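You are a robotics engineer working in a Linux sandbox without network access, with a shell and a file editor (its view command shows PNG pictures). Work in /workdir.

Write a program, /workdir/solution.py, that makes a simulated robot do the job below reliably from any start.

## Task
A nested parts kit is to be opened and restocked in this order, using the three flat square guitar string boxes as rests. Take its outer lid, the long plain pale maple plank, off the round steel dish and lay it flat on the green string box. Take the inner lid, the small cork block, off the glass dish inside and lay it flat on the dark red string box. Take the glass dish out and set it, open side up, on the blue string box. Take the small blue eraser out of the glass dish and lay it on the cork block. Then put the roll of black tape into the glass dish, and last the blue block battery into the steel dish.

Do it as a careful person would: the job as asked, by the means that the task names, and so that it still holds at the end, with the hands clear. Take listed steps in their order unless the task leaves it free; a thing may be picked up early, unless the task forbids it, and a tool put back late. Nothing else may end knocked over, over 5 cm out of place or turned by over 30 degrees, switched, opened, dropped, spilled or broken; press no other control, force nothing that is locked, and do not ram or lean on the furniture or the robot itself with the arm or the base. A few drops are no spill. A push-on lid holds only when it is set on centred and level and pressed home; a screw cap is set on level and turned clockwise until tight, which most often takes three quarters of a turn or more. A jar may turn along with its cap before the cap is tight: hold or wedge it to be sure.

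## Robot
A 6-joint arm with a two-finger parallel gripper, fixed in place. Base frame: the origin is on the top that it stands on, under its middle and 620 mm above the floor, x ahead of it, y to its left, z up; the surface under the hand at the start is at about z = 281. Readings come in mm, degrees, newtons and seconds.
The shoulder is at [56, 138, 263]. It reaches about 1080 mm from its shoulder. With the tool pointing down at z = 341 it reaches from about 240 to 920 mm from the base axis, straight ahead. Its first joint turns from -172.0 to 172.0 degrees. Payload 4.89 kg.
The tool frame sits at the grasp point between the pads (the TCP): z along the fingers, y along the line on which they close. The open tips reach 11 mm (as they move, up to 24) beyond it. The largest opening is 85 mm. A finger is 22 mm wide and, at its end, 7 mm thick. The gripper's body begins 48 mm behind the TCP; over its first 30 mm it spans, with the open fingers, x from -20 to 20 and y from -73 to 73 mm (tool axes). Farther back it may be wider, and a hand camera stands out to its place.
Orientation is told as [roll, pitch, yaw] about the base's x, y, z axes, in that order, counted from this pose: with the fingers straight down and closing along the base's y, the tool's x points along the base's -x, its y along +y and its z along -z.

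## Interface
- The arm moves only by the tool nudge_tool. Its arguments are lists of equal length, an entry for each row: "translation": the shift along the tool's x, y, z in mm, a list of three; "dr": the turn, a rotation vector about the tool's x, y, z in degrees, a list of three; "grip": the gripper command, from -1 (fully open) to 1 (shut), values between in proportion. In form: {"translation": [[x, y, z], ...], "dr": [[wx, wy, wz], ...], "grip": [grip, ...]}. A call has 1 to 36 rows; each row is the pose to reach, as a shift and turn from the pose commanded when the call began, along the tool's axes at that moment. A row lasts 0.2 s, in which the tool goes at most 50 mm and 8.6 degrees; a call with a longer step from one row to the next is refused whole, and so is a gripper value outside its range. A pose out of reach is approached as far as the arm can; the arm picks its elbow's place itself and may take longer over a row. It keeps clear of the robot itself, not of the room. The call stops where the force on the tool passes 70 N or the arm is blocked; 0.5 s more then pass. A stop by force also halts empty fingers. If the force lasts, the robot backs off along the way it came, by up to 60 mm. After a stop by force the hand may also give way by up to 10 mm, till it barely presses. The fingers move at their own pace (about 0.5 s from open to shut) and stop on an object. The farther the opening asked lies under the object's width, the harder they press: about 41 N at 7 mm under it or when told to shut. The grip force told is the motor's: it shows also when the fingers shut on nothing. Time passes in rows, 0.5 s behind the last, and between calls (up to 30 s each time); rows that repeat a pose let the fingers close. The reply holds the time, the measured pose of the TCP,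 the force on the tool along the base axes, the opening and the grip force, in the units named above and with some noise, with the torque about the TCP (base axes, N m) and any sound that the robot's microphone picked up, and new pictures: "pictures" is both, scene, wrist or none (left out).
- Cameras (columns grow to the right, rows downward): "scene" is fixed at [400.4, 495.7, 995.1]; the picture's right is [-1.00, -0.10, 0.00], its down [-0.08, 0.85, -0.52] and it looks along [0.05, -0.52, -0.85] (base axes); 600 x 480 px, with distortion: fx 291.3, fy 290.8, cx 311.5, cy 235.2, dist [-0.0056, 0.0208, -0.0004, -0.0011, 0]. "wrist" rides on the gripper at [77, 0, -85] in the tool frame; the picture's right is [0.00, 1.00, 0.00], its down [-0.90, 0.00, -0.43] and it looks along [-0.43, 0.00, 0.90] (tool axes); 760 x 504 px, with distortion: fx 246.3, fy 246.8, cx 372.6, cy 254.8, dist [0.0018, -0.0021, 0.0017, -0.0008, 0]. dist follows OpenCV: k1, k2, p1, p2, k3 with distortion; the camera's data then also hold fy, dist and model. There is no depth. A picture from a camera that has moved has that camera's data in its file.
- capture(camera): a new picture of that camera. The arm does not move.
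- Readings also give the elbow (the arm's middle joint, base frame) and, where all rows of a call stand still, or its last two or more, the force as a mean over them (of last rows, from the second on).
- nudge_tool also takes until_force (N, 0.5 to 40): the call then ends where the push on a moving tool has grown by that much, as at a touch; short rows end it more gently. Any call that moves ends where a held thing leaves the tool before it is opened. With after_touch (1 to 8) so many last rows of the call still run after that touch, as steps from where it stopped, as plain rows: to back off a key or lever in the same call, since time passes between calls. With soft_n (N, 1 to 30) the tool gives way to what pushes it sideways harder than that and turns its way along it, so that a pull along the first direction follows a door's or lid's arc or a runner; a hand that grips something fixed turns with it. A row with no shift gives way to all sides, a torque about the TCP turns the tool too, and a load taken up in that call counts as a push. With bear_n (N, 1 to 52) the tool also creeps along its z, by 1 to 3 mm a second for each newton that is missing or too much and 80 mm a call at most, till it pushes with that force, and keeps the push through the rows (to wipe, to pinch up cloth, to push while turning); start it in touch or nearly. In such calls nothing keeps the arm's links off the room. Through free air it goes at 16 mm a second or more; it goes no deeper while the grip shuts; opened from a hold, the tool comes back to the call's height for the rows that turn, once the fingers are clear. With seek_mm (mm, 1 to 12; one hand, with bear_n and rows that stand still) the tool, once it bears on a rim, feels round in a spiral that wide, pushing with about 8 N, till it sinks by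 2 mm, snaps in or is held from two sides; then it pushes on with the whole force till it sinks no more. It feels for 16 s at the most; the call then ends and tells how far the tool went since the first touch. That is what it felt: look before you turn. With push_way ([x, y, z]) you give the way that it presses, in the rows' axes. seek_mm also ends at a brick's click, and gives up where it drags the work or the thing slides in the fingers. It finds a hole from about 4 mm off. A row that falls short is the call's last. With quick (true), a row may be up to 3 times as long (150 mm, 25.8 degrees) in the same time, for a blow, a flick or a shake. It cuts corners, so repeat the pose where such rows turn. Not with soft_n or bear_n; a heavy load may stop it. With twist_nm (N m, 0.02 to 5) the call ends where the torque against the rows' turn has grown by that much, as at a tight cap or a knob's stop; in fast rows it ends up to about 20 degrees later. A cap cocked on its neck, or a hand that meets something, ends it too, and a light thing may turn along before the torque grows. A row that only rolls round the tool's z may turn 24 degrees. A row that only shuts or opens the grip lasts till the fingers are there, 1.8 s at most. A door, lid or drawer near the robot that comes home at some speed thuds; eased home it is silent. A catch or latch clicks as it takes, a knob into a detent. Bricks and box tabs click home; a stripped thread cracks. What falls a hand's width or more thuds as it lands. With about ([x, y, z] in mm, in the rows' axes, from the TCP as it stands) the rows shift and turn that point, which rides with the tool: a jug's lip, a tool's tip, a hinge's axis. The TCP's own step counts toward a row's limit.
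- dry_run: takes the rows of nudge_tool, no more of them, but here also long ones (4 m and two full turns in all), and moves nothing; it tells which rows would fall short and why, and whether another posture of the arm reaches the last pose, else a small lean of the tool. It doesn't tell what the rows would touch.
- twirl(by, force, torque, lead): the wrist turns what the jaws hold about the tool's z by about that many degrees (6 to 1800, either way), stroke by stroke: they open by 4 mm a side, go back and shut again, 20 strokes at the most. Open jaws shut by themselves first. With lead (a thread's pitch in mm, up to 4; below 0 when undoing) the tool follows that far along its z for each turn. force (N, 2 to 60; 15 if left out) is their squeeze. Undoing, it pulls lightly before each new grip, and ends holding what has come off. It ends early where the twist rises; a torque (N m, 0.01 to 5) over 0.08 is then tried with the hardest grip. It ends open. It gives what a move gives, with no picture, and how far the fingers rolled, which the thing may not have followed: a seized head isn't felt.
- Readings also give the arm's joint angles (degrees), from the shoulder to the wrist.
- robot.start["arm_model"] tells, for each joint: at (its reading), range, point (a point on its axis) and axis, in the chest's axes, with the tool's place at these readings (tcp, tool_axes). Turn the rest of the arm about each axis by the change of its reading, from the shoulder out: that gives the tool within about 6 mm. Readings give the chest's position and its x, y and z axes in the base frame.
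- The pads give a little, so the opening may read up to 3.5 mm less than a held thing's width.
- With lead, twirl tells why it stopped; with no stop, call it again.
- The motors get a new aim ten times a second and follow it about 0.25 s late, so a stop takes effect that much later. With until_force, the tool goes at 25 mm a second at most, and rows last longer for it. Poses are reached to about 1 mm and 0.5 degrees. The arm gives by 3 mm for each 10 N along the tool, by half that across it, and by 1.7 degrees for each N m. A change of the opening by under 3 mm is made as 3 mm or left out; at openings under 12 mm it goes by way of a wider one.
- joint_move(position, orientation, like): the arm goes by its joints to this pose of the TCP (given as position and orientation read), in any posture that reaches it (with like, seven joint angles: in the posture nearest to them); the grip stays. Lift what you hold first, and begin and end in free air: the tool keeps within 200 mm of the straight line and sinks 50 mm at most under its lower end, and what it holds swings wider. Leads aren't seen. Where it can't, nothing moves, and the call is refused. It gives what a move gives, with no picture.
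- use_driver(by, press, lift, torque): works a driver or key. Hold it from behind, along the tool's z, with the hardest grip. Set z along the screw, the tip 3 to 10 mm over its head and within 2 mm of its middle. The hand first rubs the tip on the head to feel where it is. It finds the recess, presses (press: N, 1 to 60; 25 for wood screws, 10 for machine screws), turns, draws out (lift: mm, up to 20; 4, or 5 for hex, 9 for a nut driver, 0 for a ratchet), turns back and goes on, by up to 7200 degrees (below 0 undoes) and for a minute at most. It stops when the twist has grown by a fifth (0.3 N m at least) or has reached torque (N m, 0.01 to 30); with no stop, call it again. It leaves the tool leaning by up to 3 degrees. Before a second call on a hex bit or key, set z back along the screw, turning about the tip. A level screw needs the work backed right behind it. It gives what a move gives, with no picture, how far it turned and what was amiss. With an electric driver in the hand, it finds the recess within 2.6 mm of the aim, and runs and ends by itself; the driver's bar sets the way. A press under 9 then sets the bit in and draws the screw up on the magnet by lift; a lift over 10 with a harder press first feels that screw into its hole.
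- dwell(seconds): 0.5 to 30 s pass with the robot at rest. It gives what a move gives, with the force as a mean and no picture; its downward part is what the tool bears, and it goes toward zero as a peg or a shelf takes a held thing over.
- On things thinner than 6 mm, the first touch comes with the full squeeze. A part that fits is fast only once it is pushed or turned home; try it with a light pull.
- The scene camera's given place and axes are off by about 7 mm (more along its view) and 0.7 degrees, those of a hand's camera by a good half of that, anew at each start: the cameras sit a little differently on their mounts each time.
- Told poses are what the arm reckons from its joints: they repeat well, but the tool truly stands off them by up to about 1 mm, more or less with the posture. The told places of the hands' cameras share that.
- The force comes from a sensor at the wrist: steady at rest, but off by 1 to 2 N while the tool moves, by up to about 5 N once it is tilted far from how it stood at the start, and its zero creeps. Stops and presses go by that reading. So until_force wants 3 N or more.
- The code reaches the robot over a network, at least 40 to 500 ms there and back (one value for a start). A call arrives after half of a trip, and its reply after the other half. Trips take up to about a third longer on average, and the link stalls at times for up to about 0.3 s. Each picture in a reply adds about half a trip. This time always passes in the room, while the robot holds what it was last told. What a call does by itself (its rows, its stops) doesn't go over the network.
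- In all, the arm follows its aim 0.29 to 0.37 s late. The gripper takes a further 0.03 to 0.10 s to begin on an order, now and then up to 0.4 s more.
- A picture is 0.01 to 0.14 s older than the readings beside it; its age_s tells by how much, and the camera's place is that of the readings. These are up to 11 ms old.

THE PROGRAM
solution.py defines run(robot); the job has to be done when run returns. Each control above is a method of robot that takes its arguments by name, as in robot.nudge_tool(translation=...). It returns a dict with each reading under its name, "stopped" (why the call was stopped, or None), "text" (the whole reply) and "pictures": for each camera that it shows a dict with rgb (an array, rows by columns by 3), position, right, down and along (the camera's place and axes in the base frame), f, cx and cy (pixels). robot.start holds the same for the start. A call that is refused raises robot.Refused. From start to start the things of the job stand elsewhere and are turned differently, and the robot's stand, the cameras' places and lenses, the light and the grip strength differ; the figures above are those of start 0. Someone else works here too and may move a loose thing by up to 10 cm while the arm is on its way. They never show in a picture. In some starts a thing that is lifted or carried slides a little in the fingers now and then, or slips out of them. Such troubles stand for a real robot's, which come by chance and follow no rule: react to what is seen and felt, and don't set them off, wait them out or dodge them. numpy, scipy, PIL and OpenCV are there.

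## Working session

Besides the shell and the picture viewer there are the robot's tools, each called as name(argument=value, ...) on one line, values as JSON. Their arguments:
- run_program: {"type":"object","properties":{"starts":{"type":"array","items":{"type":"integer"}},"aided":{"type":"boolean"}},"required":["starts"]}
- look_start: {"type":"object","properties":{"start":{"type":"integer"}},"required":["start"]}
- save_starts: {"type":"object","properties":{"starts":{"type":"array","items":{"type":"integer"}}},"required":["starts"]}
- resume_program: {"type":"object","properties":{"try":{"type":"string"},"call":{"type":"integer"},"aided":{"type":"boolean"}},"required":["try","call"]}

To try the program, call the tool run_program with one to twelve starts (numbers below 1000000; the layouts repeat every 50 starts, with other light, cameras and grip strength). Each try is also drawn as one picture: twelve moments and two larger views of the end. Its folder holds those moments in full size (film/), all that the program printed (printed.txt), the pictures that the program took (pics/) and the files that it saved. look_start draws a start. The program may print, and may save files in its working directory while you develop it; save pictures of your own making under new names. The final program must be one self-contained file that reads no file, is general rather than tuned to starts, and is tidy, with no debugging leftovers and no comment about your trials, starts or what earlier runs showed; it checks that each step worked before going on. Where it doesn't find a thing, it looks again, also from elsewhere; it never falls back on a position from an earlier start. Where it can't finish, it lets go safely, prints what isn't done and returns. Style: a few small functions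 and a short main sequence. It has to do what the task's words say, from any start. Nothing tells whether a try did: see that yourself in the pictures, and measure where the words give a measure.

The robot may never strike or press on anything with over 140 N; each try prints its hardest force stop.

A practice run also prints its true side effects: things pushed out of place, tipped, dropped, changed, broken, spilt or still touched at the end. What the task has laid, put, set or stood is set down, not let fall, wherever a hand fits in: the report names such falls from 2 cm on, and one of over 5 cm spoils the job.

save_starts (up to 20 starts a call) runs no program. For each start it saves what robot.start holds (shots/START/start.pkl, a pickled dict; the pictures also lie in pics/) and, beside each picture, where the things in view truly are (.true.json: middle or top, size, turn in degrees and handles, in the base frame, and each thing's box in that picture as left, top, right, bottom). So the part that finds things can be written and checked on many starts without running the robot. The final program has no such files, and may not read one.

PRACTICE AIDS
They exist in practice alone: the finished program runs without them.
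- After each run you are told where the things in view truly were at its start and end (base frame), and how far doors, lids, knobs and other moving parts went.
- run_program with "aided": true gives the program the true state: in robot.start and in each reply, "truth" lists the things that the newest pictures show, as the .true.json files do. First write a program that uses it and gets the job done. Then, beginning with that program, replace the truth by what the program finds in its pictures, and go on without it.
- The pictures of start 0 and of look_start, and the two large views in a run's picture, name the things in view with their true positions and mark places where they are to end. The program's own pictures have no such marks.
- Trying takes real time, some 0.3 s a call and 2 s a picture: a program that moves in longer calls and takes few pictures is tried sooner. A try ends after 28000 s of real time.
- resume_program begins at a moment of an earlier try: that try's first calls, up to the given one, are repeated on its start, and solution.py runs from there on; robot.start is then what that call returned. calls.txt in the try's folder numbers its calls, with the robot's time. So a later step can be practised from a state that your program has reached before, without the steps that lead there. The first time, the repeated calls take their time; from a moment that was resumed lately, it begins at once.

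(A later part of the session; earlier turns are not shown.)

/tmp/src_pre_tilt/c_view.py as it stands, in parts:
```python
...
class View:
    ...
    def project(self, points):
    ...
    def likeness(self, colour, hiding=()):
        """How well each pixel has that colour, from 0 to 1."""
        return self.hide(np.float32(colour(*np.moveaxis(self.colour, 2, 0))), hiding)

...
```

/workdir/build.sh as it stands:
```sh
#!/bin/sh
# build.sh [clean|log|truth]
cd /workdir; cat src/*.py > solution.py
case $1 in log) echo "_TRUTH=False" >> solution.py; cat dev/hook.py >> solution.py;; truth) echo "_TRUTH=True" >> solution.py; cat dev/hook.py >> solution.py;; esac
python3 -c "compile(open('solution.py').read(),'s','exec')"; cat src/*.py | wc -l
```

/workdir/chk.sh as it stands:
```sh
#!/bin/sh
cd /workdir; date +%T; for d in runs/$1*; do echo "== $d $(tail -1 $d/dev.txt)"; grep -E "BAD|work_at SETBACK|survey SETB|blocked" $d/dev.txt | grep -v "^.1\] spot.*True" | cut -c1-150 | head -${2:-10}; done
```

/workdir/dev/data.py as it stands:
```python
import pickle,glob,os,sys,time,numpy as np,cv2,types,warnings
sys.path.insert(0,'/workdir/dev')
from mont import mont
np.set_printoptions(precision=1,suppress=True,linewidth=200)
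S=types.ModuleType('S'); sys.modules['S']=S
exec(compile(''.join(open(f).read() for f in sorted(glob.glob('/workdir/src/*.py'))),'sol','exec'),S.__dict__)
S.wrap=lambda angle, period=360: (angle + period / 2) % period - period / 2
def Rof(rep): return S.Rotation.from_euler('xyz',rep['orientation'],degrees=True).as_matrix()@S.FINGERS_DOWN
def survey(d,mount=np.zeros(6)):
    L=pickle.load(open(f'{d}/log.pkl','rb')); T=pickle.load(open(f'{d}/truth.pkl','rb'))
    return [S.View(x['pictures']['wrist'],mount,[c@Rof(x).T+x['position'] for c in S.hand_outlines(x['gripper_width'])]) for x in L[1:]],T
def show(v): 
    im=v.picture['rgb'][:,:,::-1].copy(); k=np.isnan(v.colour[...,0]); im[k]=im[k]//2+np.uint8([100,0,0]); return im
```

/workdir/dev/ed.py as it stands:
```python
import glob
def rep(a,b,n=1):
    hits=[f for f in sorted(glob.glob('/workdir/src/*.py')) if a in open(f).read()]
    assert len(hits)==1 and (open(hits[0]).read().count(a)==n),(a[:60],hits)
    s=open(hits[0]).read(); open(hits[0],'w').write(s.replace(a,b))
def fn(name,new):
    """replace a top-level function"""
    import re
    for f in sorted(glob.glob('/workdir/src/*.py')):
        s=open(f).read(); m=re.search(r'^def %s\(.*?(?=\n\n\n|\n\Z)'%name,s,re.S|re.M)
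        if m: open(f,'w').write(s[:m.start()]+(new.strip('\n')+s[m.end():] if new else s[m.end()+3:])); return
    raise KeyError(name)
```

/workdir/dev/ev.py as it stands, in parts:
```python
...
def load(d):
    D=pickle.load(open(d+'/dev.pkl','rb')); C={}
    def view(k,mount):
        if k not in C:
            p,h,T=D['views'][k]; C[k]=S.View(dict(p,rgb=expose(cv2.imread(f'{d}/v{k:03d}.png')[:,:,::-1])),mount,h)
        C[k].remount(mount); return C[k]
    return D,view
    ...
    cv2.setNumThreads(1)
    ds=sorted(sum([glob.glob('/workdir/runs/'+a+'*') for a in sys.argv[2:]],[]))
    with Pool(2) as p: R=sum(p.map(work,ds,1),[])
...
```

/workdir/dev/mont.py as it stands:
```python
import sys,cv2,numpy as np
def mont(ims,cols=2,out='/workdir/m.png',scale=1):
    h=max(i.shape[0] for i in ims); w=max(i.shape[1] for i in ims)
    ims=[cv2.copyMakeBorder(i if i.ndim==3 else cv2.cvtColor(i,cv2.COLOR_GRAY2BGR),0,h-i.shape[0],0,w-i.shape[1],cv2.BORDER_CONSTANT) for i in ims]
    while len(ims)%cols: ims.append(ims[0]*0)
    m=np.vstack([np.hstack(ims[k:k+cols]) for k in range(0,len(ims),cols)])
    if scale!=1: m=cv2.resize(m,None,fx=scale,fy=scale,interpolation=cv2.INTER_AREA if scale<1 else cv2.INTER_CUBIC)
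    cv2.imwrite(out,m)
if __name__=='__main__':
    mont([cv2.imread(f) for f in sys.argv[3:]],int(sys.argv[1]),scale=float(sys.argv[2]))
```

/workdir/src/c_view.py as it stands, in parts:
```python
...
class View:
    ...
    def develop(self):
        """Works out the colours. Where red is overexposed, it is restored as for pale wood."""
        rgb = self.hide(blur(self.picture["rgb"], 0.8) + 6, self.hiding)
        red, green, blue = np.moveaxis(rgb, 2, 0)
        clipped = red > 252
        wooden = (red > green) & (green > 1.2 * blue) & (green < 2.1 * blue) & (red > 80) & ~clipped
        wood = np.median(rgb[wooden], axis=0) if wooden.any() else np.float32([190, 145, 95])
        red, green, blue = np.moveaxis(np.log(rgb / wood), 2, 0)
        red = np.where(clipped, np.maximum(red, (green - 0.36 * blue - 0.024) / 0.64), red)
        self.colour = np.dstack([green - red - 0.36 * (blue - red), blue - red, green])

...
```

```bash
cd /workdir/dev && OMP_NUM_THREADS=1 timeout 570 python3 ev.py - 017_start35 017_start31 018_start14 033_start66 033_start71 033_start52 2>&1 | cut -c1-130 > /tmp/before.txt
python3 - <<'E'
from ed import *
rep('''        clipped = red > 252
        wooden = (red > green) & (green > 1.2 * blue) & (green < 2.1 * blue) & (red > 80) & ~clipped
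''','''        clipped, warm = red > 252, (red > 1.3 * blue) & (red > 80)
        yellow = green / blue / (np.median((green / blue)[warm]) if warm.any() else 1)
        wooden = warm & (yellow > 0.8) & (yellow < 1.38) & ~clipped
''')
E
ls -d ../runs/*start14 ../runs/*start35
```

```text
../runs/009_start35
../runs/015_start35
../runs/017_start35
../runs/018_start14
../runs/019_start14
```

```bash
cd /workdir/dev && OMP_NUM_THREADS=1 timeout 570 python3 ev.py - 017_start35 017_start31 018_start14 033_start66 033_start71 033_start52 2>&1 | cut -c1-130 > /tmp/after.txt; grep BAD /tmp/before.txt; echo; grep BAD /tmp/after.txt; paste <(grep -v BAD /tmp/before.txt | sed 's/yaw.*//; s/score //') <(grep -v BAD /tmp/after.txt | sed 's/yaw.*//; s/.*score //')
```

```text
BAD 017_start31 164 glass dish 1 0.10 [ 81.4 118.1 -14.4] 0 (84, 84, 24) 0
BAD 017_start31 170 glass dish 1 0.11 [ 81.2 118.1 -14.4] 0 (84, 84, 24) 0
BAD 017_start35 186 battery 1 0.58 [ 4.2  0.9 -0.3] 6 (26, 17, 45) 0
BAD 033_start71 3 red box 1 0.68 [ 4.6 -2.   0. ] -0 (100, 100, 9) 0
BAD 033_start71 177 battery 1 0.96 [ 2.4 -0.1 -0.6] -13 (26, 17, 45) 0

BAD 017_start31 164 glass dish 1 0.10 [ 81.4 118.1 -14.4] 0 (84, 84, 24) 0
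BAD 017_start31 170 glass dish 1 0.11 [ 81.2 118.1 -14.4] 0 (84, 84, 24) 0
BAD 017_start35 186 battery 1 0.70 [ 4.   1.1 -0.3] 6 (26, 17, 45) 0
BAD 033_start71 3 red box 1 0.71 [ 4.7 -2.   0. ] -1 (100, 100, 9) 0
BAD 033_start71 177 battery 1 0.96 [ 2.4 -0.1 -0.6] -13 (26, 17, 45) 0
battery      1 n2   min 0.92 (033_start52 177) med 0.96  err mean 1.2 max 1.8 	min 0.93 (033_start52 177) med 0.96  err mean 1.2 max 1.8 
battery      2 n8   min 0.54 (033_start52 194) med 0.64  err mean 1.4 max 2.4 	min 0.54 (033_start52 194) med 0.64  err mean 1.4 max 2.4 
battery      3 n5   min 0.43 (017_start35 48) med 0.53  err mean 1.7 max 3.7 	min 0.43 (017_start35 48) med 0.53  err mean 1.7 max 3.7 
blue box     1 n4   min 1.17 (033_start52 114) med 1.24  err mean 0.8 max 1.6 	min 1.17 (033_start52 114) med 1.24  err mean 0.8 max 1.6 
blue box     2 n8   min 1.00 (017_start35 215) med 1.15  err mean 0.9 max 1.9 	min 1.08 (017_start35 215) med 1.15  err mean 0.9 max 1.8 
blue box     3 n5   min 0.70 (033_start66 48) med 0.75  err mean 1.6 max 2.5 	min 0.70 (033_start66 48) med 0.75  err mean 1.5 max 2.5 
cork block   1 n9   min 0.87 (033_start66 81) med 1.02  err mean 1.3 max 2.3 	min 0.85 (017_start35 81) med 1.02  err mean 1.3 max 2.5 
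cork block   2 n22  min 0.92 (017_start35 79) med 1.16  err mean 1.0 max 2.2 	min 1.03 (017_start35 219) med 1.16  err mean 1.0 max 2.2 
eraser       1 n4   min 1.24 (017_start35 139) med 1.28  err mean 0.9 max 1.9 	min 1.24 (017_start35 139) med 1.28  err mean 0.9 max 1.9 
eraser       2 n12  min 1.31 (033_start66 145) med 1.35  err mean 0.7 max 1.7 	min 1.31 (033_start66 145) med 1.35  err mean 0.7 max 1.7 
glass dish   1 n22  min 0.06 (017_start31 128) med 0.12  err mean 1.6 max 2.6 	min 0.06 (017_start31 128) med 0.13  err mean 1.7 max 2.6 
glass dish   2 n37  min 0.25 (033_start52 106) med 0.34  err mean 1.2 max 1.9 	min 0.25 (033_start52 106) med 0.34  err mean 1.2 max 1.9 
green box    1 n5   min 0.78 (033_start52 65) med 1.11  err mean 1.1 max 2.0 	min 0.78 (033_start52 65) med 1.11  err mean 1.1 max 2.0 
green box    2 n17  min 0.71 (033_start66 212) med 0.85  err mean 1.1 max 2.2 	min 0.71 (033_start66 212) med 0.85  err mean 1.0 max 1.8 
green box    3 n5   min 0.85 (017_start35 48) med 0.96  err mean 1.2 max 1.8 	min 0.86 (017_start35 48) med 0.96  err mean 1.2 max 1.8 
maple plank  1 n5   min 0.79 (033_start66 58) med 0.87  err mean 1.2 max 2.1 	min 0.81 (033_start66 58) med 0.87  err mean 1.2 max 2.1 
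maple plank  2 n15  min 0.58 (033_start66 212) med 0.79  err mean 1.4 max 2.6 	min 0.59 (033_start66 212) med 0.80  err mean 1.5 max 2.6 
maple plank  3 n13  min 0.62 (018_start14 13) med 0.69  err mean 1.4 max 2.2 	min 0.61 (018_start14 26) med 0.69  err mean 1.3 max 2.2 
red box      1 n5   min 1.17 (033_start52 88) med 1.22  err mean 0.9 max 1.8 	min 1.17 (033_start52 88) med 1.22  err mean 0.9 max 1.8 
red box      2 n9   min 1.22 (033_start66 98) med 1.27  err mean 0.9 max 1.3 	min 1.20 (033_start66 98) med 1.27  err mean 1.0 max 1.4 
red box      3 n5   min 0.76 (033_start52 48) med 0.83  err mean 1.7 max 2.4 	min 0.76 (033_start52 48) med 0.84  err mean 1.7 max 2.5 
steel dish   1 n4   min 0.92 (033_start66 198) med 1.02  err mean 1.1 max 1.6 	min 0.92 (033_start66 198) med 1.00  err mean 1.1 max 1.7 
steel dish   2 n4   min 1.13 (017_start35 203) med 1.13  err mean 0.9 max 1.3 	min 1.12 (017_start35 203) med 1.13  err mean 0.9 max 1.3 
steel dish   3 n5   min 0.48 (017_start35 48) med 0.62  err mean 1.5 max 2.4 	min 0.52 (017_start35 48) med 0.62  err mean 1.3 max 2.3 
tape         1 n5   min 0.71 (017_start35 163) med 0.76  err mean 1.9 max 2.5 	min 0.71 (017_start35 163) med 0.76  err mean 1.9 max 2.5 
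tape         2 n13  min 0.50 (033_start71 170) med 0.62  err mean 0.8 max 2.0 	min 0.50 (033_start71 170) med 0.61  err mean 0.8 max 2.0 
tape         3 n5   min 0.49 (017_start35 48) med 0.59  err mean 1.2 max 1.8 	min 0.50 (017_start35 48) med 0.59  err mean 1.2 max 1.9 
```

```bash
cd /workdir && ./build.sh log; awk -F'[][]' '$2>=148 && $2<=185' runs/033_start80/dev.txt | cut -c1-190
```

```text
1344
[149] spot tape 2 True 1.13 [826.1 -41.7 280. ] 0 (50, 50, 17) err [ 0.1  0.3 -1. ] yaw 0 tilt 0
[149] plan_move tape>glass dish []: none | none (0.1s)
[149] plan_move tape>bench []: 5 [824.1 -39.3 307.2] lean 12 spin 39  | 5 [823.8  37.4 307.2] lean 12 spin -8 -> [826.9  37.4 280. ] 0 (0.2s)
[151] spot tape 1 True 0.73 [826.1 -40.9 280. ] 0 (50, 50, 17) err [ 0.1  1.1 -1. ] yaw 0 tilt 0
[152]    nudge 3  [810.0, -22.8, 407.5] [-0.1, -12.1, -49.7] F [-0.4, 0.8, -1.0] w 72.0  
[153]    nudge 3  [818.2, -32.3, 351.5] [-0.1, -12.2, -50.2] F [-0.8, 0.5, -0.2] w 72.0  
[154]    nudge 13 4 [823.6, -39.3, 307.5] [-0.1, -12.2, -50.2] F [-0.5, 0.5, -0.6] w 72.0  
[155]    nudge 3  [823.6, -39.2, 307.6] [-0.1, -12.2, -50.2] F [-0.7, 0.6, -0.8] w 0.0  
[156]    nudge 3  [823.6, -39.2, 307.6] [-0.1, -12.2, -50.2] F [-0.5, 0.6, -0.8] w 72.0  
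[157]    nudge 8 8 [820.6, -35.1, 331.3] [-0.1, -12.2, -50.2] F [-0.6, 0.5, -1.1] w 72.0  
[159]    nudge 3  [814.6, -27.9, 376.2] [-0.1, -12.2, -50.2] F [-0.6, 0.4, -0.9] w 85.2  
[159] pick SETBACK the fingers missed the tape
[159] work_at SETBACK the fingers missed the tape
[163] spot tape 2 True 0.67 [836.7 -89.9 280. ] 0 (50, 50, 17) err [-0.3  1.1 -1. ] yaw 0 tilt 0
[167] spot tape 2 True 0.69 [835.7 -90.6 280. ] 45 (50, 50, 17) err [-1.3  0.4 -1. ] yaw 0 tilt 0
[167] plan_move tape>glass dish []: none | none (0.1s)
[167] plan_move tape>bench []: 9 [838.3 -85.1 306.3] lean 24 spin -73  | 12 [851.   40.7 306.3] lean 24 spin -74 -> [849.4  34.9 280. ] 75 (0.5s)
[169] spot tape 1 True 0.62 [835.6 -90.4 280. ] 45 (50, 50, 17) err [-1.4  0.6 -1. ] yaw 0 tilt 0
[170]    nudge 3  [844.2, -47.9, 399.6] [-0.2, 23.9, 65.1] F [-0.2, 0.6, 0.9] w 72.0  
[171]    nudge 3  [845.3, -68.9, 347.3] [0.2, 24.1, 65.0] F [-0.3, 0.6, 1.2] w 72.0  
[172]    nudge 13 4 [838.1, -85.0, 306.7] [0.1, 24.1, 65.0] F [-0.4, 0.4, 1.2] w 72.0  
[173]    nudge 3  [838.1, -84.7, 307.0] [0.1, 24.1, 65.0] F [-0.6, 0.5, 1.4] w 51.2  
[174] pick done (14.5s)
[176]    nudge 14 4 [850.8, 41.0, 306.9] [0.0, 24.0, 80.0] F [-0.6, 0.6, 1.2] w 51.2 stopped in row 9: the force on the tool changed by as much as was asked; the commanded pose now lies on t
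[177]    nudge 3  [850.8, 41.0, 306.9] [0.0, 24.0, 80.0] F [-0.9, 0.6, 0.5] w 58.0  
[178]    nudge 8 8 [852.8, 50.6, 329.4] [0.0, 24.0, 80.0] F [-0.8, 0.2, 0.4] w 58.0  
[180]    nudge 3  [855.6, 68.9, 370.8] [0.0, 24.0, 80.0] F [-0.8, 0.5, 0.1] w 85.2  
[180] set_down done (12.9s)
[180] work_at tape False (46.2s)
[184] spot tape 2 True 0.94 [849.4  34.9 280. ] 80 (50, 50, 17) err [-0.6 -0.1 -1. ] yaw 0 tilt 0
[184] plan_move tape>glass dish []: 0 [845.8  14.5 310.8] lean 0 spin 1  | 74 [502.1 290.2 323.8] lean 0 spin 89 -> [521.6 297.3 293. ] 110 (3.5s)
```

run_program(starts=[74,56,184,211,224,150,127,138,219,123], aided=true)

```text
start 74: the program ran to its end; ended at 467 s after 230 calls; force stops 0; side effects: none; picture: runs/040_start74/film.png
truly, at the start (base frame, mm): maple blank middle [680.0, 200.0, 342.0], turned 180.0 degrees; green string box middle [645.0, 14.0, 286.0], turned -30.0 degrees; red string box middle [757.0, 350.0, 286.0], turned 3.0 degrees; glass dish middle [680.0, 200.0, 307.0], turned 180.0 degrees; blue string box middle [510.0, 339.0, 286.0], turned -98.0 degrees; black insulating tape middle [964.0, -14.0, 290.0], turned -9.0 degrees; block battery middle [812.0, 6.0, 305.0], turned 45.0 degrees; steel parts dish middle [680.0, 200.0, 302.0], turned 180.0 degrees; lab beaker middle [515.0, -70.0, 329.0], turned 180.0 degrees; kitchen scale middle [360.0, 0.0, 290.0], turned 180.0 degrees; kitchen scale tare button middle [305.0, 86.0, 300.0], slid to -0.0 (shut 0.0, open 2.0)
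truly, at the end (base frame, mm): maple blank middle [645.0, 14.0, 301.0], turned 150.0 degrees; green string box middle [645.0, 14.0, 285.0], turned -30.0 degrees; cork sanding block middle [759.0, 351.0, 296.0], turned -165.0 degrees; red string box middle [757.0, 350.0, 286.0], turned 3.0 degrees; glass dish middle [510.0, 339.0, 302.0], turned -165.0 degrees; blue string box middle [510.0, 339.0, 286.0], turned -98.0 degrees; blue fret eraser middle [758.0, 352.0, 304.0], turned -165.0 degrees; black insulating tape middle [507.0, 342.0, 303.0], turned 23.0 degrees; block battery middle [679.0, 199.0, 319.0], turned 43.0 degrees; steel parts dish middle [680.0, 200.0, 302.0], turned 180.0 degrees; yellow polishing cloth middle [907.0, 297.0, 283.0], its own corners [[966.0, 387.0, 282.0], [815.0, 358.0, 283.0], [853.0, 210.0, 284.0], [999.0, 237.0, 283.0]], 97% lying open
truly, parts that move: kitchen scale tare button slides from 0 (shut) to 2 (open) mm: -0 at the start, -0 to -0 on the way, -0 at the end; red pliers handle turns from 0 (shut) to 32 (open) degrees: -0 at the start, -0 to -0 on the way, -0 at the end; white jig wire turns from -8 (shut) to 22 (open) degrees: 12 at the start, 12 to 12 on the way, 12 at the end

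start 56: the program ran to its end; ended at 635 s after 289 calls; force stops 0; side effects: none; picture: runs/040_start56/film.png
truly, at the start (base frame, mm): maple blank middle [680.0, 200.0, 342.0], turned 180.0 degrees; green string box middle [666.0, -12.0, 286.0], turned 168.0 degrees; red string box middle [729.0, 399.0, 286.0], turned -75.0 degrees; glass dish middle [680.0, 200.0, 307.0], turned 180.0 degrees; blue string box middle [540.0, 259.0, 286.0], turned -177.0 degrees; black insulating tape middle [916.0, -5.0, 290.0], turned 157.0 degrees; block battery middle [1057.0, -2.0, 305.0], turned -70.0 degrees; steel parts dish middle [680.0, 200.0, 302.0], turned 180.0 degrees; kitchen scale tare button middle [305.0, 86.0, 300.0], slid to -0.0 (shut 0.0, open 2.0); kitchen scale middle [360.0, 0.0, 290.0], turned 180.0 degrees
truly, at the end (base frame, mm): maple blank middle [667.0, -13.0, 301.0], turned 147.0 degrees; green string box middle [666.0, -12.0, 285.0], turned 168.0 degrees; cork sanding block middle [731.0, 399.0, 296.0], turned -166.0 degrees; red string box middle [729.0, 399.0, 286.0], turned -75.0 degrees; glass dish middle [539.0, 261.0, 302.0], turned -120.0 degrees; blue string box middle [540.0, 259.0, 286.0], turned -177.0 degrees; blue fret eraser middle [730.0, 399.0, 304.0], turned -149.0 degrees; black insulating tape middle [538.0, 257.0, 303.0], turned -178.0 degrees; block battery middle [679.0, 198.0, 304.0], turned -92.0 degrees; steel parts dish middle [680.0, 200.0, 302.0], turned 180.0 degrees; kitchen scale tare button middle [305.0, 86.0, 300.0], slid to -0.0 (shut 0.0, open 2.0); kitchen scale middle [360.0, 0.0, 290.0], turned 180.0 degrees; lab beaker middle [515.0, -70.0, 329.0], turned 180.0 degrees
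truly, parts that move: kitchen scale tare button slides from 0 (shut) to 2 (open) mm: -0 at the start, -0 to -0 on the way, -0 at the end; white jig wire turns from -8 (shut) to 22 (open) degrees: 12 at the start, 12 to 12 on the way, 12 at the end; red pliers handle turns from 0 (shut) to 32 (open) degrees: -0 at the start, -0 to -0 on the way, -0 at the end
Setback: the battery slipped out of the fingers.
Setback: the battery has moved.
Setback: the battery has moved.
Setback: the battery slipped out of the fingers.

start 184: the program ran to its end; ended at 446 s after 218 calls; force stops 0; side effects: none; picture: runs/040_start184/film.png
truly, at the start (base frame, mm): maple blank middle [680.0, 200.0, 342.0], turned 180.0 degrees; green string box middle [519.0, 58.0, 286.0], turned 93.0 degrees; red string box middle [731.0, 402.0, 286.0], turned 164.0 degrees; glass dish middle [680.0, 200.0, 307.0], turned 180.0 degrees; blue string box middle [605.0, 341.0, 286.0], turned 2.0 degrees; black insulating tape middle [943.0, 34.0, 290.0], turned -172.0 degrees; block battery middle [1098.0, 198.0, 305.0], turned -143.0 degrees; steel parts dish middle [680.0, 200.0, 302.0], turned 180.0 degrees; kitchen scale tare button middle [305.0, 86.0, 300.0], slid to -0.0 (shut 0.0, open 2.0); kitchen scale middle [360.0, 0.0, 290.0], turned 180.0 degrees; lab beaker middle [515.0, -70.0, 329.0], turned 180.0 degrees
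truly, at the end (base frame, mm): maple blank middle [532.0, 64.0, 301.0], turned 123.0 degrees; green string box middle [519.0, 58.0, 285.0], turned 93.0 degrees; cork sanding block middle [730.0, 402.0, 296.0], turned -165.0 degrees; red string box middle [731.0, 402.0, 286.0], turned 164.0 degrees; glass dish middle [606.0, 338.0, 302.0], turned -120.0 degrees; blue string box middle [605.0, 341.0, 286.0], turned 2.0 degrees; blue fret eraser middle [731.0, 402.0, 304.0], turned -150.0 degrees; black insulating tape middle [608.0, 342.0, 303.0], turned -142.0 degrees; block battery middle [678.0, 196.0, 319.0], turned 75.0 degrees; steel parts dish middle [680.0, 200.0, 302.0], turned 180.0 degrees; yellow polishing cloth middle [907.0, 297.0, 283.0], its own corners [[967.0, 387.0, 282.0], [815.0, 357.0, 283.0], [853.0, 209.0, 284.0], [999.0, 237.0, 283.0]], 97% lying open; kitchen scale tare button middle [305.0, 86.0, 300.0], slid to -0.0 (shut 0.0, open 2.0); lab beaker middle [515.0, -70.0, 329.0], turned 180.0 degrees; kitchen scale middle [360.0, 0.0, 290.0], turned 180.0 degrees
truly, parts that move: kitchen scale tare button slides from 0 (shut) to 2 (open) mm: -0 at the start, -0 to -0 on the way, -0 at the end; red pliers handle turns from 0 (shut) to 32 (open) degrees: -0 at the start, -0 to -0 on the way, -0 at the end; white jig wire turns from -8 (shut) to 22 (open) degrees: 12 at the start, 12 to 12 on the way, 12 at the end

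start 211: the program ran to its end; ended at 461 s after 212 calls; force stops 0; side effects: none; picture: runs/040_start211/film.png
truly, at the start (base frame, mm): maple blank middle [680.0, 150.0, 342.0], turned 180.0 degrees; green string box middle [630.0, -47.0, 286.0], turned 3.0 degrees; red string box middle [657.0, 336.0, 286.0], turned 35.0 degrees; glass dish middle [680.0, 150.0, 307.0], turned 180.0 degrees; blue string box middle [465.0, 293.0, 286.0], turned -37.0 degrees; black insulating tape middle [817.0, -21.0, 290.0], turned 43.0 degrees; block battery middle [1042.0, 39.0, 305.0], turned -178.0 degrees; steel parts dish middle [680.0, 150.0, 302.0], turned 180.0 degrees; lab beaker middle [515.0, -120.0, 329.0], turned 180.0 degrees; kitchen scale middle [360.0, -50.0, 290.0], turned 180.0 degrees; kitchen scale tare button middle [305.0, 36.0, 300.0], slid to -0.0 (shut 0.0, open 2.0)
truly, at the end (base frame, mm): maple blank middle [630.0, -45.0, 301.0], turned 165.0 degrees; green string box middle [630.0, -47.0, 285.0], turned 3.0 degrees; cork sanding block middle [658.0, 336.0, 296.0], turned -165.0 degrees; red string box middle [657.0, 336.0, 286.0], turned 35.0 degrees; glass dish middle [465.0, 294.0, 302.0], turned -165.0 degrees; blue string box middle [465.0, 293.0, 286.0], turned -37.0 degrees; blue fret eraser middle [658.0, 336.0, 304.0], turned -164.0 degrees; black insulating tape middle [461.0, 291.0, 303.0], turned 21.0 degrees; block battery middle [678.0, 150.0, 319.0], turned -180.0 degrees; steel parts dish middle [680.0, 150.0, 302.0], turned 180.0 degrees; kitchen scale tare button middle [305.0, 36.0, 300.0], slid to -0.0 (shut 0.0, open 2.0)
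truly, parts that move: kitchen scale tare button slides from 0 (shut) to 2 (open) mm: -0 at the start, -0 to -0 on the way, -0 at the end; white jig wire turns from -8 (shut) to 22 (open) degrees: 12 at the start, 12 to 12 on the way, 12 at the end; red pliers handle turns from 0 (shut) to 32 (open) degrees: -0 at the start, -0 to -0 on the way, -0 at the end

start 224: the program ran to its end; ended at 485 s after 230 calls; force stops 0; side effects: none; picture: runs/040_start224/film.png
truly, at the start (base frame, mm): maple blank middle [680.0, 200.0, 342.0], turned 180.0 degrees; green string box middle [645.0, 14.0, 286.0], turned -30.0 degrees; red string box middle [757.0, 350.0, 286.0], turned 3.0 degrees; glass dish middle [680.0, 200.0, 307.0], turned 180.0 degrees; blue string box middle [510.0, 339.0, 286.0], turned -98.0 degrees; black insulating tape middle [964.0, -14.0, 290.0], turned -9.0 degrees; block battery middle [812.0, 6.0, 305.0], turned 45.0 degrees; steel parts dish middle [680.0, 200.0, 302.0], turned 180.0 degrees; kitchen scale tare button middle [305.0, 86.0, 300.0], slid to -0.0 (shut 0.0, open 2.0); kitchen scale middle [360.0, 0.0, 290.0], turned 180.0 degrees; lab beaker middle [515.0, -70.0, 329.0], turned 180.0 degrees
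truly, at the end (base frame, mm): cork sanding block middle [758.0, 351.0, 296.0], turned -165.0 degrees; red string box middle [757.0, 350.0, 286.0], turned 3.0 degrees; glass dish middle [509.0, 338.0, 302.0], turned -164.0 degrees; blue string box middle [510.0, 339.0, 286.0], turned -98.0 degrees; blue fret eraser middle [757.0, 352.0, 304.0], turned -164.0 degrees; black insulating tape middle [507.0, 342.0, 303.0], turned 36.0 degrees; block battery middle [674.0, 194.0, 319.0], turned 41.0 degrees; steel parts dish middle [680.0, 200.0, 302.0], turned 180.0 degrees; kitchen scale tare button middle [305.0, 86.0, 300.0], slid to -0.0 (shut 0.0, open 2.0)
truly, parts that move: kitchen scale tare button slides from 0 (shut) to 2 (open) mm: -0 at the start, -0 to -0 on the way, -0 at the end; white jig wire turns from -8 (shut) to 22 (open) degrees: 12 at the start, 12 to 12 on the way, 12 at the end; red pliers handle turns from 0 (shut) to 32 (open) degrees: -0 at the start, -0 to -0 on the way, -0 at the end

start 150: the program ran to its end; ended at 514 s after 240 calls; force stops 0; side effects: none; picture: runs/040_start150/film.png
truly, at the start (base frame, mm): maple blank middle [680.0, 200.0, 342.0], turned 180.0 degrees; green string box middle [630.0, -80.0, 286.0], turned -71.0 degrees; red string box middle [679.0, 380.0, 286.0], turned 57.0 degrees; glass dish middle [680.0, 200.0, 307.0], turned 180.0 degrees; blue string box middle [516.0, 406.0, 286.0], turned -61.0 degrees; black insulating tape middle [743.0, 39.0, 290.0], turned -18.0 degrees; block battery middle [946.0, 12.0, 305.0], turned 71.0 degrees; steel parts dish middle [680.0, 200.0, 302.0], turned 180.0 degrees; lab beaker middle [515.0, -70.0, 329.0], turned 180.0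 degrees; kitchen scale middle [360.0, 0.0, 290.0], turned 180.0 degrees; kitchen scale tare button middle [305.0, 86.0, 300.0], slid to -0.0 (shut 0.0, open 2.0)
truly, at the end (base frame, mm): maple blank middle [636.0, -28.0, 301.0], turned 153.0 degrees; green string box middle [636.0, -40.0, 285.0], turned -72.0 degrees; cork sanding block middle [679.0, 380.0, 296.0], turned -165.0 degrees; red string box middle [679.0, 380.0, 286.0], turned 57.0 degrees; glass dish middle [517.0, 406.0, 302.0], turned -134.0 degrees; blue string box middle [516.0, 406.0, 286.0], turned -61.0 degrees; blue fret eraser middle [680.0, 380.0, 304.0], turned -149.0 degrees; black insulating tape middle [516.0, 402.0, 303.0], turned -33.0 degrees; steel parts dish middle [680.0, 200.0, 302.0], turned 180.0 degrees
truly, parts that move: kitchen scale tare button slides from 0 (shut) to 2 (open) mm: -0 at the start, -0 to -0 on the way, -0 at the end; white jig wire turns from -8 (shut) to 22 (open) degrees: 12 at the start, 12 to 12 on the way, 12 at the end; red pliers handle turns from 0 (shut) to 32 (open) degrees: -0 at the start, -0 to -0 on the way, -0 at the end

start 127: the program ran to its end; ended at 547 s after 233 calls; force stops 0; side effects: none; picture: runs/040_start127/film.png
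truly, at the start (base frame, mm): maple blank middle [680.0, 200.0, 342.0], turned 180.0 degrees; green string box middle [717.0, -31.0, 286.0], turned -115.0 degrees; red string box middle [726.0, 390.0, 286.0], turned 47.0 degrees; glass dish middle [680.0, 200.0, 307.0], turned 180.0 degrees; blue string box middle [545.0, 407.0, 286.0], turned -92.0 degrees; black insulating tape middle [845.0, -20.0, 290.0], turned 86.0 degrees; block battery middle [1078.0, 214.0, 305.0], turned 62.0 degrees; steel parts dish middle [680.0, 200.0, 302.0], turned 180.0 degrees; lab beaker middle [515.0, -70.0, 329.0], turned 180.0 degrees; kitchen scale middle [360.0, 0.0, 290.0], turned 180.0 degrees; kitchen scale tare button middle [305.0, 86.0, 300.0], slid to -0.0 (shut 0.0, open 2.0)
truly, at the end (base frame, mm): maple blank middle [716.0, -13.0, 301.0], turned -147.0 degrees; green string box middle [717.0, -31.0, 285.0], turned -115.0 degrees; cork sanding block middle [727.0, 390.0, 296.0], turned -166.0 degrees; red string box middle [726.0, 390.0, 286.0], turned 47.0 degrees; glass dish middle [546.0, 406.0, 302.0], turned -165.0 degrees; blue string box middle [545.0, 407.0, 286.0], turned -92.0 degrees; blue fret eraser middle [726.0, 390.0, 304.0], turned -165.0 degrees; black insulating tape middle [546.0, 411.0, 303.0], turned 102.0 degrees; steel parts dish middle [680.0, 200.0, 302.0], turned 180.0 degrees
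truly, parts that move: kitchen scale tare button slides from 0 (shut) to 2 (open) mm: -0 at the start, -0 to -0 on the way, -0 at the end; red pliers handle turns from 0 (shut) to 32 (open) degrees: -0 at the start, -0 to -0 on the way, -0 at the end; white jig wire turns from -8 (shut) to 22 (open) degrees: 12 at the start, 12 to 12 on the way, 12 at the end

start 138: the program ran to its end; ended at 472 s after 232 calls; force stops 0; side effects: none; picture: runs/040_start138/film.png
truly, at the start (base frame, mm): maple blank middle [250.0, -680.0, 342.0], turned 90.0 degrees; green string box middle [-18.0, -676.0, 286.0], turned -119.0 degrees; red string box middle [399.0, -585.0, 286.0], turned -12.0 degrees; glass dish middle [250.0, -680.0, 307.0], turned 90.0 degrees; blue string box middle [294.0, -384.0, 286.0], turned -72.0 degrees; black insulating tape middle [62.0, -846.0, 290.0], turned 16.0 degrees; block battery middle [232.0, -981.0, 305.0], turned -82.0 degrees; steel parts dish middle [250.0, -680.0, 302.0], turned 90.0 degrees; kitchen scale tare button middle [136.0, -305.0, 300.0], slid to -0.0 (shut 0.0, open 2.0); kitchen scale middle [50.0, -360.0, 290.0], turned 90.0 degrees; lab beaker middle [-20.0, -515.0, 329.0], turned 90.0 degrees
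truly, at the end (base frame, mm): maple blank middle [14.0, -678.0, 301.0], turned 67.0 degrees; green string box middle [13.0, -676.0, 286.0], turned -119.0 degrees; cork sanding block middle [400.0, -586.0, 296.0], turned 105.0 degrees; red string box middle [399.0, -585.0, 286.0], turned -12.0 degrees; glass dish middle [296.0, -382.0, 302.0], turned 121.0 degrees; blue string box middle [294.0, -384.0, 286.0], turned -72.0 degrees; blue fret eraser middle [400.0, -585.0, 304.0], turned 123.0 degrees; black insulating tape middle [292.0, -384.0, 303.0], turned 76.0 degrees; block battery middle [251.0, -678.0, 319.0], turned -81.0 degrees; steel parts dish middle [250.0, -680.0, 302.0], turned 90.0 degrees; kitchen scale tare button middle [136.0, -305.0, 300.0], slid to -0.0 (shut 0.0, open 2.0); kitchen scale middle [50.0, -360.0, 290.0], turned 90.0 degrees
truly, parts that move: kitchen scale tare button slides from 0 (shut) to 2 (open) mm: -0 at the start, -0 to -0 on the way, -0 at the end; red pliers handle turns from 0 (shut) to 32 (open) degrees: -0 at the start, -0 to -0 on the way, -0 at the end; white jig wire turns from -8 (shut) to 22 (open) degrees: 12 at the start, 12 to 12 on the way, 12 at the end

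start 219: the program ran to its end; ended at 479 s after 232 calls; force stops 0; side effects: none; picture: runs/040_start219/film.png
truly, at the start (base frame, mm): maple blank middle [680.0, 200.0, 342.0], turned 180.0 degrees; green string box middle [831.0, -55.0, 286.0], turned -150.0 degrees; red string box middle [678.0, 343.0, 286.0], turned 94.0 degrees; glass dish middle [680.0, 200.0, 307.0], turned 180.0 degrees; blue string box middle [484.0, 408.0, 286.0], turned -90.0 degrees; black insulating tape middle [971.0, 14.0, 290.0], turned -81.0 degrees; block battery middle [971.0, 137.0, 305.0], turned 16.0 degrees; steel parts dish middle [680.0, 200.0, 302.0], turned 180.0 degrees; lab beaker middle [515.0, -70.0, 329.0], turned 180.0 degrees; kitchen scale middle [360.0, 0.0, 290.0], turned 180.0 degrees; kitchen scale tare button middle [305.0, 86.0, 300.0], slid to -0.0 (shut 0.0, open 2.0)
truly, at the end (base frame, mm): maple blank middle [832.0, -36.0, 301.0], turned 168.0 degrees; green string box middle [831.0, -55.0, 285.0], turned -150.0 degrees; cork sanding block middle [679.0, 342.0, 296.0], turned -150.0 degrees; red string box middle [678.0, 343.0, 286.0], turned 94.0 degrees; glass dish middle [485.0, 406.0, 302.0], turned -151.0 degrees; blue string box middle [484.0, 408.0, 286.0], turned -90.0 degrees; blue fret eraser middle [679.0, 342.0, 304.0], turned -150.0 degrees; black insulating tape middle [486.0, 410.0, 303.0], turned -20.0 degrees; block battery middle [679.0, 201.0, 319.0], turned 14.0 degrees; steel parts dish middle [680.0, 200.0, 302.0], turned 180.0 degrees
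truly, parts that move: kitchen scale tare button slides from 0 (shut) to 2 (open) mm: -0 at the start, -0 to -0 on the way, -0 at the end; white jig wire turns from -8 (shut) to 22 (open) degrees: 12 at the start, 12 to 12 on the way, 12 at the end; red pliers handle turns from 0 (shut) to 32 (open) degrees: -0 at the start, -0 to -0 on the way, -0 at the end

start 123: the program ran to its end; ended at 499 s after 233 calls; force stops 0; side effects: none; picture: runs/040_start123/film.png
truly, at the start (base frame, mm): maple blank middle [680.0, 200.0, 342.0], turned 180.0 degrees; green string box middle [774.0, -82.0, 286.0], turned 172.0 degrees; red string box middle [721.0, 401.0, 286.0], turned 162.0 degrees; glass dish middle [680.0, 200.0, 307.0], turned 180.0 degrees; blue string box middle [505.0, 376.0, 286.0], turned 97.0 degrees; black insulating tape middle [907.0, -15.0, 290.0], turned -113.0 degrees; block battery middle [844.0, 28.0, 305.0], turned 53.0 degrees; steel parts dish middle [680.0, 200.0, 302.0], turned 180.0 degrees; kitchen scale tare button middle [305.0, 86.0, 300.0], slid to -0.0 (shut 0.0, open 2.0); kitchen scale middle [360.0, 0.0, 290.0], turned 180.0 degrees
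truly, at the end (base frame, mm): maple blank middle [772.0, -60.0, 301.0], turned 168.0 degrees; cork sanding block middle [722.0, 401.0, 296.0], turned -165.0 degrees; red string box middle [721.0, 401.0, 286.0], turned 162.0 degrees; glass dish middle [506.0, 378.0, 302.0], turned -150.0 degrees; blue string box middle [505.0, 376.0, 286.0], turned 97.0 degrees; blue fret eraser middle [721.0, 401.0, 304.0], turned -149.0 degrees; black insulating tape middle [507.0, 374.0, 303.0], turned -51.0 degrees; steel parts dish middle [680.0, 200.0, 302.0], turned -180.0 degrees; kitchen scale tare button middle [305.0, 86.0, 300.0], slid to -0.0 (shut 0.0, open 2.0)
truly, parts that move: kitchen scale tare button slides from 0 (shut) to 2 (open) mm: -0 at the start, -0 to -0 on the way, -0 at the end; red pliers handle turns from 0 (shut) to 32 (open) degrees: -0 at the start, -0 to -0 on the way, -0 at the end; white jig wire turns from -8 (shut) to 22 (open) degrees: 12 at the start, 12 to 12 on the way, 12 at the end
```

```bash
cd /workdir && ./chk.sh 040 | cut -c1-170; for k in 150 127 123 224; do grep -E "spot (battery|maple)" runs/040_start$k/dev.txt | tail -2; done; awk -F'[][]' '$2>=170' runs/040_start56/dev.txt | grep -v "nudge 3 \|nudge 8 " | cut -c1-210 | head -80
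```

```text
08:28:41
== runs/040_start123 [233] end clock 498.9 real 766
[104] spot glass dish 1 False 0.10 [680.2 200.8 294.2] 0 (84, 84, 24) err [ 0.2 -0.2 -0.8] yaw 0 tilt 0 BAD
[195] spot battery 1 True 0.75 [848.   32.8 280.2] 52 (26, 17, 45) err [ 4.   4.8 -0.8] yaw -1 tilt 0 BAD
== runs/040_start127 [233] end clock 547.4 real 851
[104] spot glass dish 1 False 0.10 [678.9 201.8 294.7] -0 (84, 84, 24) err [-1.1  0.8 -0.3] yaw 0 tilt 0 BAD
== runs/040_start138 [232] end clock 472.2 real 759
== runs/040_start150 [240] end clock 513.7 real 797
[128] spot glass dish 1 False 0.05 [680.1 199.7 294.4] 0 (84, 84, 24) err [ 0.1 -0.3 -0.6] yaw 0 tilt 0 BAD
== runs/040_start184 [218] end clock 446.3 real 751
[1] spot red box 1 False 0.25 None 0 (100, 100, 9) BAD
[3] spot red box 1 False 0.24 None 0 (100, 100, 9) BAD
[5] spot red box 1 True 0.99 [733.4 405.8 281. ] 74 (100, 100, 9) err [2.4 3.8 0. ] yaw 0 tilt 0 BAD
== runs/040_start211 [212] end clock 461.0 real 726
== runs/040_start219 [232] end clock 479.1 real 753
[104] spot glass dish 1 False 0.15 [679.9 202.6 295.7] 0 (84, 84, 24) err [-0.1  1.6  0.7] yaw 0 tilt 0 BAD
== runs/040_start224 [230] end clock 484.7 real 743
== runs/040_start56 [289] end clock 634.6 real 964
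[199] work_at SETBACK the battery slipped out of the fingers
[208] spot battery 1 False 0.10 [682.  194.2 295. ] 348 (26, 17, 45) err [0.  0.2 0. ] yaw -2 tilt 0 BAD
[210] spot battery 2 False 0.27 [682.  194.2 295. ] 348 (26, 17, 45) err [0.  0.2 0. ] yaw -2 tilt 0 BAD
[211] work_at SETBACK the battery has moved
[217] spot battery 1 False 0.10 [681.3 194.4 295. ] -7 (26, 17, 45) err [-0.7  0.4  0. ] yaw 3 tilt 0 BAD
[219] spot battery 2 False 0.27 [681.3 194.4 295. ] -7 (26, 17, 45) err [-0.7  0.4  0. ] yaw 3 tilt 0 BAD
[220] work_at SETBACK the battery has moved
[226] spot battery 1 False 0.10 [681.4 194.7 295. ] 176 (26, 17, 45) err [-0.6  0.7  0. ] yaw 6 tilt 0 BAD
[235] work_at SETBACK the battery slipped out of the fingers
[248] spot battery 1 False 0.23 [665.3 205.9 295. ] 178 (45, 26, 17) err [ 1.3 -0.1  0. ] yaw -89 tilt 90 BAD
== runs/040_start74 [230] end clock 467.2 real 732
[219] spot battery 2 True 0.58 [681.3 199.8 294.4] 87 (26, 17, 45) err [ 0.3  0.8 -0.6] yaw 1 tilt 0
[223] spot maple plank 2 True 0.96 [637.5 -28.2 289.4] 153 (300, 70, 22) err [ 1.5 -0.2 -0.6] yaw 0 tilt 0
[212] spot battery 2 True 0.55 [681.8 200.8 294.7] 86 (26, 17, 45) err [-0.2  0.8 -0.3] yaw -0 tilt 0
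[216] spot maple plank 2 True 0.76 [716.5 -11.8 289.7] 33 (300, 70, 22) err [ 0.5  1.2 -0.3] yaw -0 tilt 0
[212] spot battery 2 True 0.52 [679.9 199.5 294.2] 229 (26, 17, 45) err [-0.1  0.5 -0.8] yaw -3 tilt 0
[216] spot maple plank 2 True 0.83 [772.5 -60.  289.2] -12 (300, 70, 22) err [ 0.5 -0.  -0.8] yaw 0 tilt 0
[209] spot battery 2 True 0.56 [673.3 194.  294.3] 37 (26, 17, 45) err [-0.7 -0.  -0.7] yaw -4 tilt 0
[213] spot maple plank 2 True 0.99 [644.3  15.  289.3] 150 (300, 70, 22) err [-0.7  0.  -0.7] yaw -0 tilt 0
[172]    nudge 13 4 [850.2, 125.3, 312.3] [-0.1, -0.1, 0.0] F [0.1, 0.1, 0.0] w 24.7  
[174] pick done (22.4s)
[176] spot glass dish 1 True 0.40 [537.2 258.4 290. ] 0 (84, 84, 24) err [-1.8  0.4  0. ] yaw 0 tilt 0
[178]    nudge 19 4 [538.1, 274.5, 325.6] [0.1, -0.1, 0.0] F [0.6, 0.4, 0.5] w 12.9 stopped in row 14: the force on the tool changed by as much as was asked; the commanded pose now lies on the r 
[182] set_down done (23.7s)
[182] work_at tape False (59.3s)
[186] spot tape 2 True 0.52 [536.8 256.6 294. ] 45 (50, 50, 17) err [-1.2 -0.4  0. ] yaw 0 tilt 0
[186] spot glass dish 2 True 0.36 [537.4 261.3 290. ] 0 (84, 84, 24) err [-1.6  0.3  0. ] yaw 0 tilt 0
[186] work_at tape True (9.0s)
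[191] spot battery 2 True 0.75 [1057.9   -3.   281. ] 298 (26, 17, 45) err [ 0.9 -1.   0. ] yaw 8 tilt 0
[191] plan_move battery>steel dish []: 50 [1053.4   -0.2  315.7] lean 42 spin 22  | 52 [675.6 203.1 329.7] lean 42 spin 80 -> [678.1 198.5 295. ] 298 (0.3s)
[193] spot battery 1 True 0.77 [1059.5   -3.5  281. ] 123 (26, 17, 45) err [ 2.5 -1.5  0. ] yaw 13 tilt 0
[196]    nudge 13 4 [1053.1, -0.3, 315.2] [0.0, -41.9, -31.9] F [-0.6, -1.9, -0.6] w 43.3  
[198] pick done (21.5s)
[199]    nudge 20  [671.6, 197.5, 443.1] [-0.2, -41.9, 13.3] F [0.6, -1.2, -1.4] w 0.0 stopped in row 20: the held thing left the tool; the commanded pose is now the measured one {'heard': 'thud'}
[199] set_down SETBACK the battery slipped out of the fingers
[199] work_at SETBACK the battery slipped out of the fingers
[206] spot battery 2 True 0.31 [682.  194.2 295. ] 348 (26, 17, 45) err [0.  0.2 0. ] yaw -2 tilt 0
[206] spot steel dish 2 True 1.15 [678.7 199.8 281. ] 0 (148, 148, 42) err [-1.3 -0.2  0. ] yaw 0 tilt 0
[206] plan_move battery>steel dish []: 1 [682.  194.2 335.8] lean 0 spin 17  | 1 [678.7 199.8 335.8] lean 0 spin 18 -> [678.7 199.8 295. ] 348 (0.8s)
[208] spot battery 1 False 0.10 [682.  194.2 295. ] 348 (26, 17, 45) err [0.  0.2 0. ] yaw -2 tilt 0 BAD
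[210] spot battery 2 False 0.27 [682.  194.2 295. ] 348 (26, 17, 45) err [0.  0.2 0. ] yaw -2 tilt 0 BAD
[211] pick SETBACK the battery has moved
[211] work_at SETBACK the battery has moved
[215] spot battery 2 True 0.39 [681.3 194.4 295. ] -7 (26, 17, 45) err [-0.7  0.4  0. ] yaw 3 tilt 0
[215] spot steel dish 2 True 1.09 [678.7 199.8 281. ] 0 (148, 148, 42) err [-1.3 -0.2  0. ] yaw 0 tilt 0
[215] plan_move battery>steel dish []: 0 [681.3 194.4 335.8] lean 0 spin 12  | 1 [678.7 199.8 335.8] lean 0 spin 13 -> [678.7 199.8 295. ] -7 (0.7s)
[217] spot battery 1 False 0.10 [681.3 194.4 295. ] -7 (26, 17, 45) err [-0.7  0.4  0. ] yaw 3 tilt 0 BAD
[219] spot battery 2 False 0.27 [681.3 194.4 295. ] -7 (26, 17, 45) err [-0.7  0.4  0. ] yaw 3 tilt 0 BAD
[220] pick SETBACK the battery has moved
[220] work_at SETBACK the battery has moved
[224] spot battery 2 True 0.40 [681.4 194.7 295. ] 176 (26, 17, 45) err [-0.6  0.7  0. ] yaw 6 tilt 0
[224] spot steel dish 2 True 1.09 [678.8 199.5 281. ] 0 (148, 148, 42) err [-1.2 -0.5  0. ] yaw 0 tilt 0
[224] plan_move battery>steel dish []: 0 [681.4 194.7 335.8] lean 0 spin 9  | 1 [678.8 199.5 335.8] lean 0 spin 10 -> [678.8 199.5 295. ] 176 (0.8s)
[226] spot battery 1 False 0.10 [681.4 194.7 295. ] 176 (26, 17, 45) err [-0.6  0.7  0. ] yaw 6 tilt 0 BAD
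[228] spot battery 2 True 0.29 [681.2 195.1 295. ] 167 (26, 17, 45) err [-0.8  1.1  0. ] yaw -3 tilt 0
[232]    nudge 13 4 [681.9, 194.5, 336.3] [0.1, -0.2, -3.9] F [-0.1, -0.4, -0.3] w 39.1  
[234] pick done (30.1s)
[235]    nudge 6  [753.6, 194.1, 417.6] [0.1, -0.1, -3.9] F [-0.5, 0.3, -0.3] w 0.0 stopped in row 6: the held thing left the tool; the commanded pose is now the measured one 
[235] set_down SETBACK the battery slipped out of the fingers
[235] work_at SETBACK the battery slipped out of the fingers
[242] spot battery 2 True 0.52 [664.8 205.9 295. ] 178 (45, 26, 17) err [ 0.8 -0.1  0. ] yaw -89 tilt 90
[246] spot battery 2 True 0.51 [665.3 205.9 295. ] 178 (45, 26, 17) err [ 1.3 -0.1  0. ] yaw -89 tilt 90
[246] spot steel dish 2 True 1.02 [678.8 199.5 281. ] 0 (148, 148, 42) err [-1.2 -0.5  0. ] yaw 0 tilt 0
[246] plan_move battery>steel dish []: 0 [665.3 205.9 321.7] lean 0 spin 9  | 1 [678.8 199.5 321.7] lean 0 spin 8 -> [678.8 199.5 295. ] 178 (0.4s)
[248] spot battery 1 False 0.23 [665.3 205.9 295. ] 178 (45, 26, 17) err [ 1.3 -0.1  0. ] yaw -89 tilt 90 BAD
[250] spot battery 2 True 0.39 [665.  206.2 295. ] -3 (45, 26, 17) err [1.  0.2 0. ] yaw -90 tilt 90
[254]    nudge 13 4 [665.4, 205.8, 321.5] [-0.3, -0.1, -2.2] F [0.0, -0.1, 0.3] w 48.3  
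[256] pick done (34.1s)
[258] spot steel dish 1 True 0.84 [679.7 198.7 281. ] 0 (148, 148, 42) err [-0.3 -1.3  0. ] yaw 0 tilt 0
[260]    nudge 16 4 [679.8, 198.7, 321.7] [0.0, -0.1, -2.2] F [0.0, 0.0, 0.7] w 26.2 stopped in row 11: the force on the tool changed by as much as was asked; the commanded pose now lies on the r 
[264] set_down done (19.7s)
[264] work_at battery False (88.4s)
[268] spot battery 2 True 0.68 [679.7 198.6 295. ] 177 (45, 26, 17) err [0.7 0.6 0. ] yaw 89 tilt 90
[268] spot steel dish 2 True 1.06 [678.7 199.4 281. ] 0 (148, 148, 42) err [-1.3 -0.6  0. ] yaw 0 tilt 0
[268] work_at battery True (8.0s)
[272] spot maple plank 2 True 0.70 [666.1 -13.1 290. ] 147 (300, 70, 22) err [-0.9 -0.1  0. ] yaw -0 tilt 0
[272] spot green box 2 True 0.88 [665.1 -12.6 281. ] 77 (100, 100, 9) err [-0.9 -0.6  0. ] yaw -1 tilt 0
[272] work_at maple plank True (11.1s)
[276] spot cork block 2 True 0.99 [730.2 398.2 290. ] 14 (80, 50, 12) err [-0.8 -0.8  0. ] yaw -0 tilt 0
[276] spot red box 2 True 1.25 [727.8 398.8 281. ] 15 (100, 100, 9) err [-1.2 -0.2  0. ] yaw -0 tilt 0
[276] work_at cork block True (11.4s)
[280] spot glass dish 2 True 0.40 [537.2 260.4 290. ] 0 (84, 84, 24) err [-1.8 -0.6  0. ] yaw 0 tilt 0
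[280] spot blue box 2 True 1.10 [538.7 258.4 281. ] 3 (100, 100, 9) err [-1.3 -0.6  0. ] yaw -0 tilt 0
[280] work_at glass dish True (10.3s)
[284] spot eraser 2 True 1.32 [729.2 399.1 302. ] 31 (36, 9, 4) err [-0.8  0.1  0. ] yaw -0 tilt 0
[284] spot cork block 2 True 1.03 [730.  398.8 290. ] 13 (80, 50, 12) err [-1.  -0.2  0. ] yaw -1 tilt 0
[284] work_at eraser True (10.4s)
[288] spot tape 2 True 0.58 [536.6 257.1 294. ] 0 (50, 50, 17) err [-1.4  0.1  0. ] yaw 0 tilt 0
[288] spot glass dish 2 True 0.38 [537.8 260.4 290. ] 0 (84, 84, 24) err [-1.2 -0.6  0. ] yaw 0 tilt 0
[288] work_at tape True (11.5s)
[289] end clock 634.6 real 964
```

```bash
cd /workdir/dev && cat > t23.py <<'E'
from data import *
from ev import load
out=[]
for d,ks in (('040_start56',(204,206,208,210,248)),):
    D,view=load('/workdir/runs/'+d)
    a=[];b=[]
    for k in ks:
        s=[s for s in D['spots'] if k in s['views'] and s['name']=='battery'][0]
        v=view(k,s['mount']); x,y=v.project(np.array(s['truth']['centre'])); x=int(x);y=int(y)
        cut=lambda im: cv2.resize(im[max(0,y-90):y+90,x-90:x+90],(300,300))
        a.append(cut(show(v))); b.append(cut(np.uint8(np.dstack([np.nan_to_num(v.likeness(S.is_blue))*255]*3))))
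    out+=[np.hstack(a),np.hstack(b)]
cv2.imwrite('/workdir/m.png',np.vstack(out))
E
python3 t23.py
```

```text
(no output)
```

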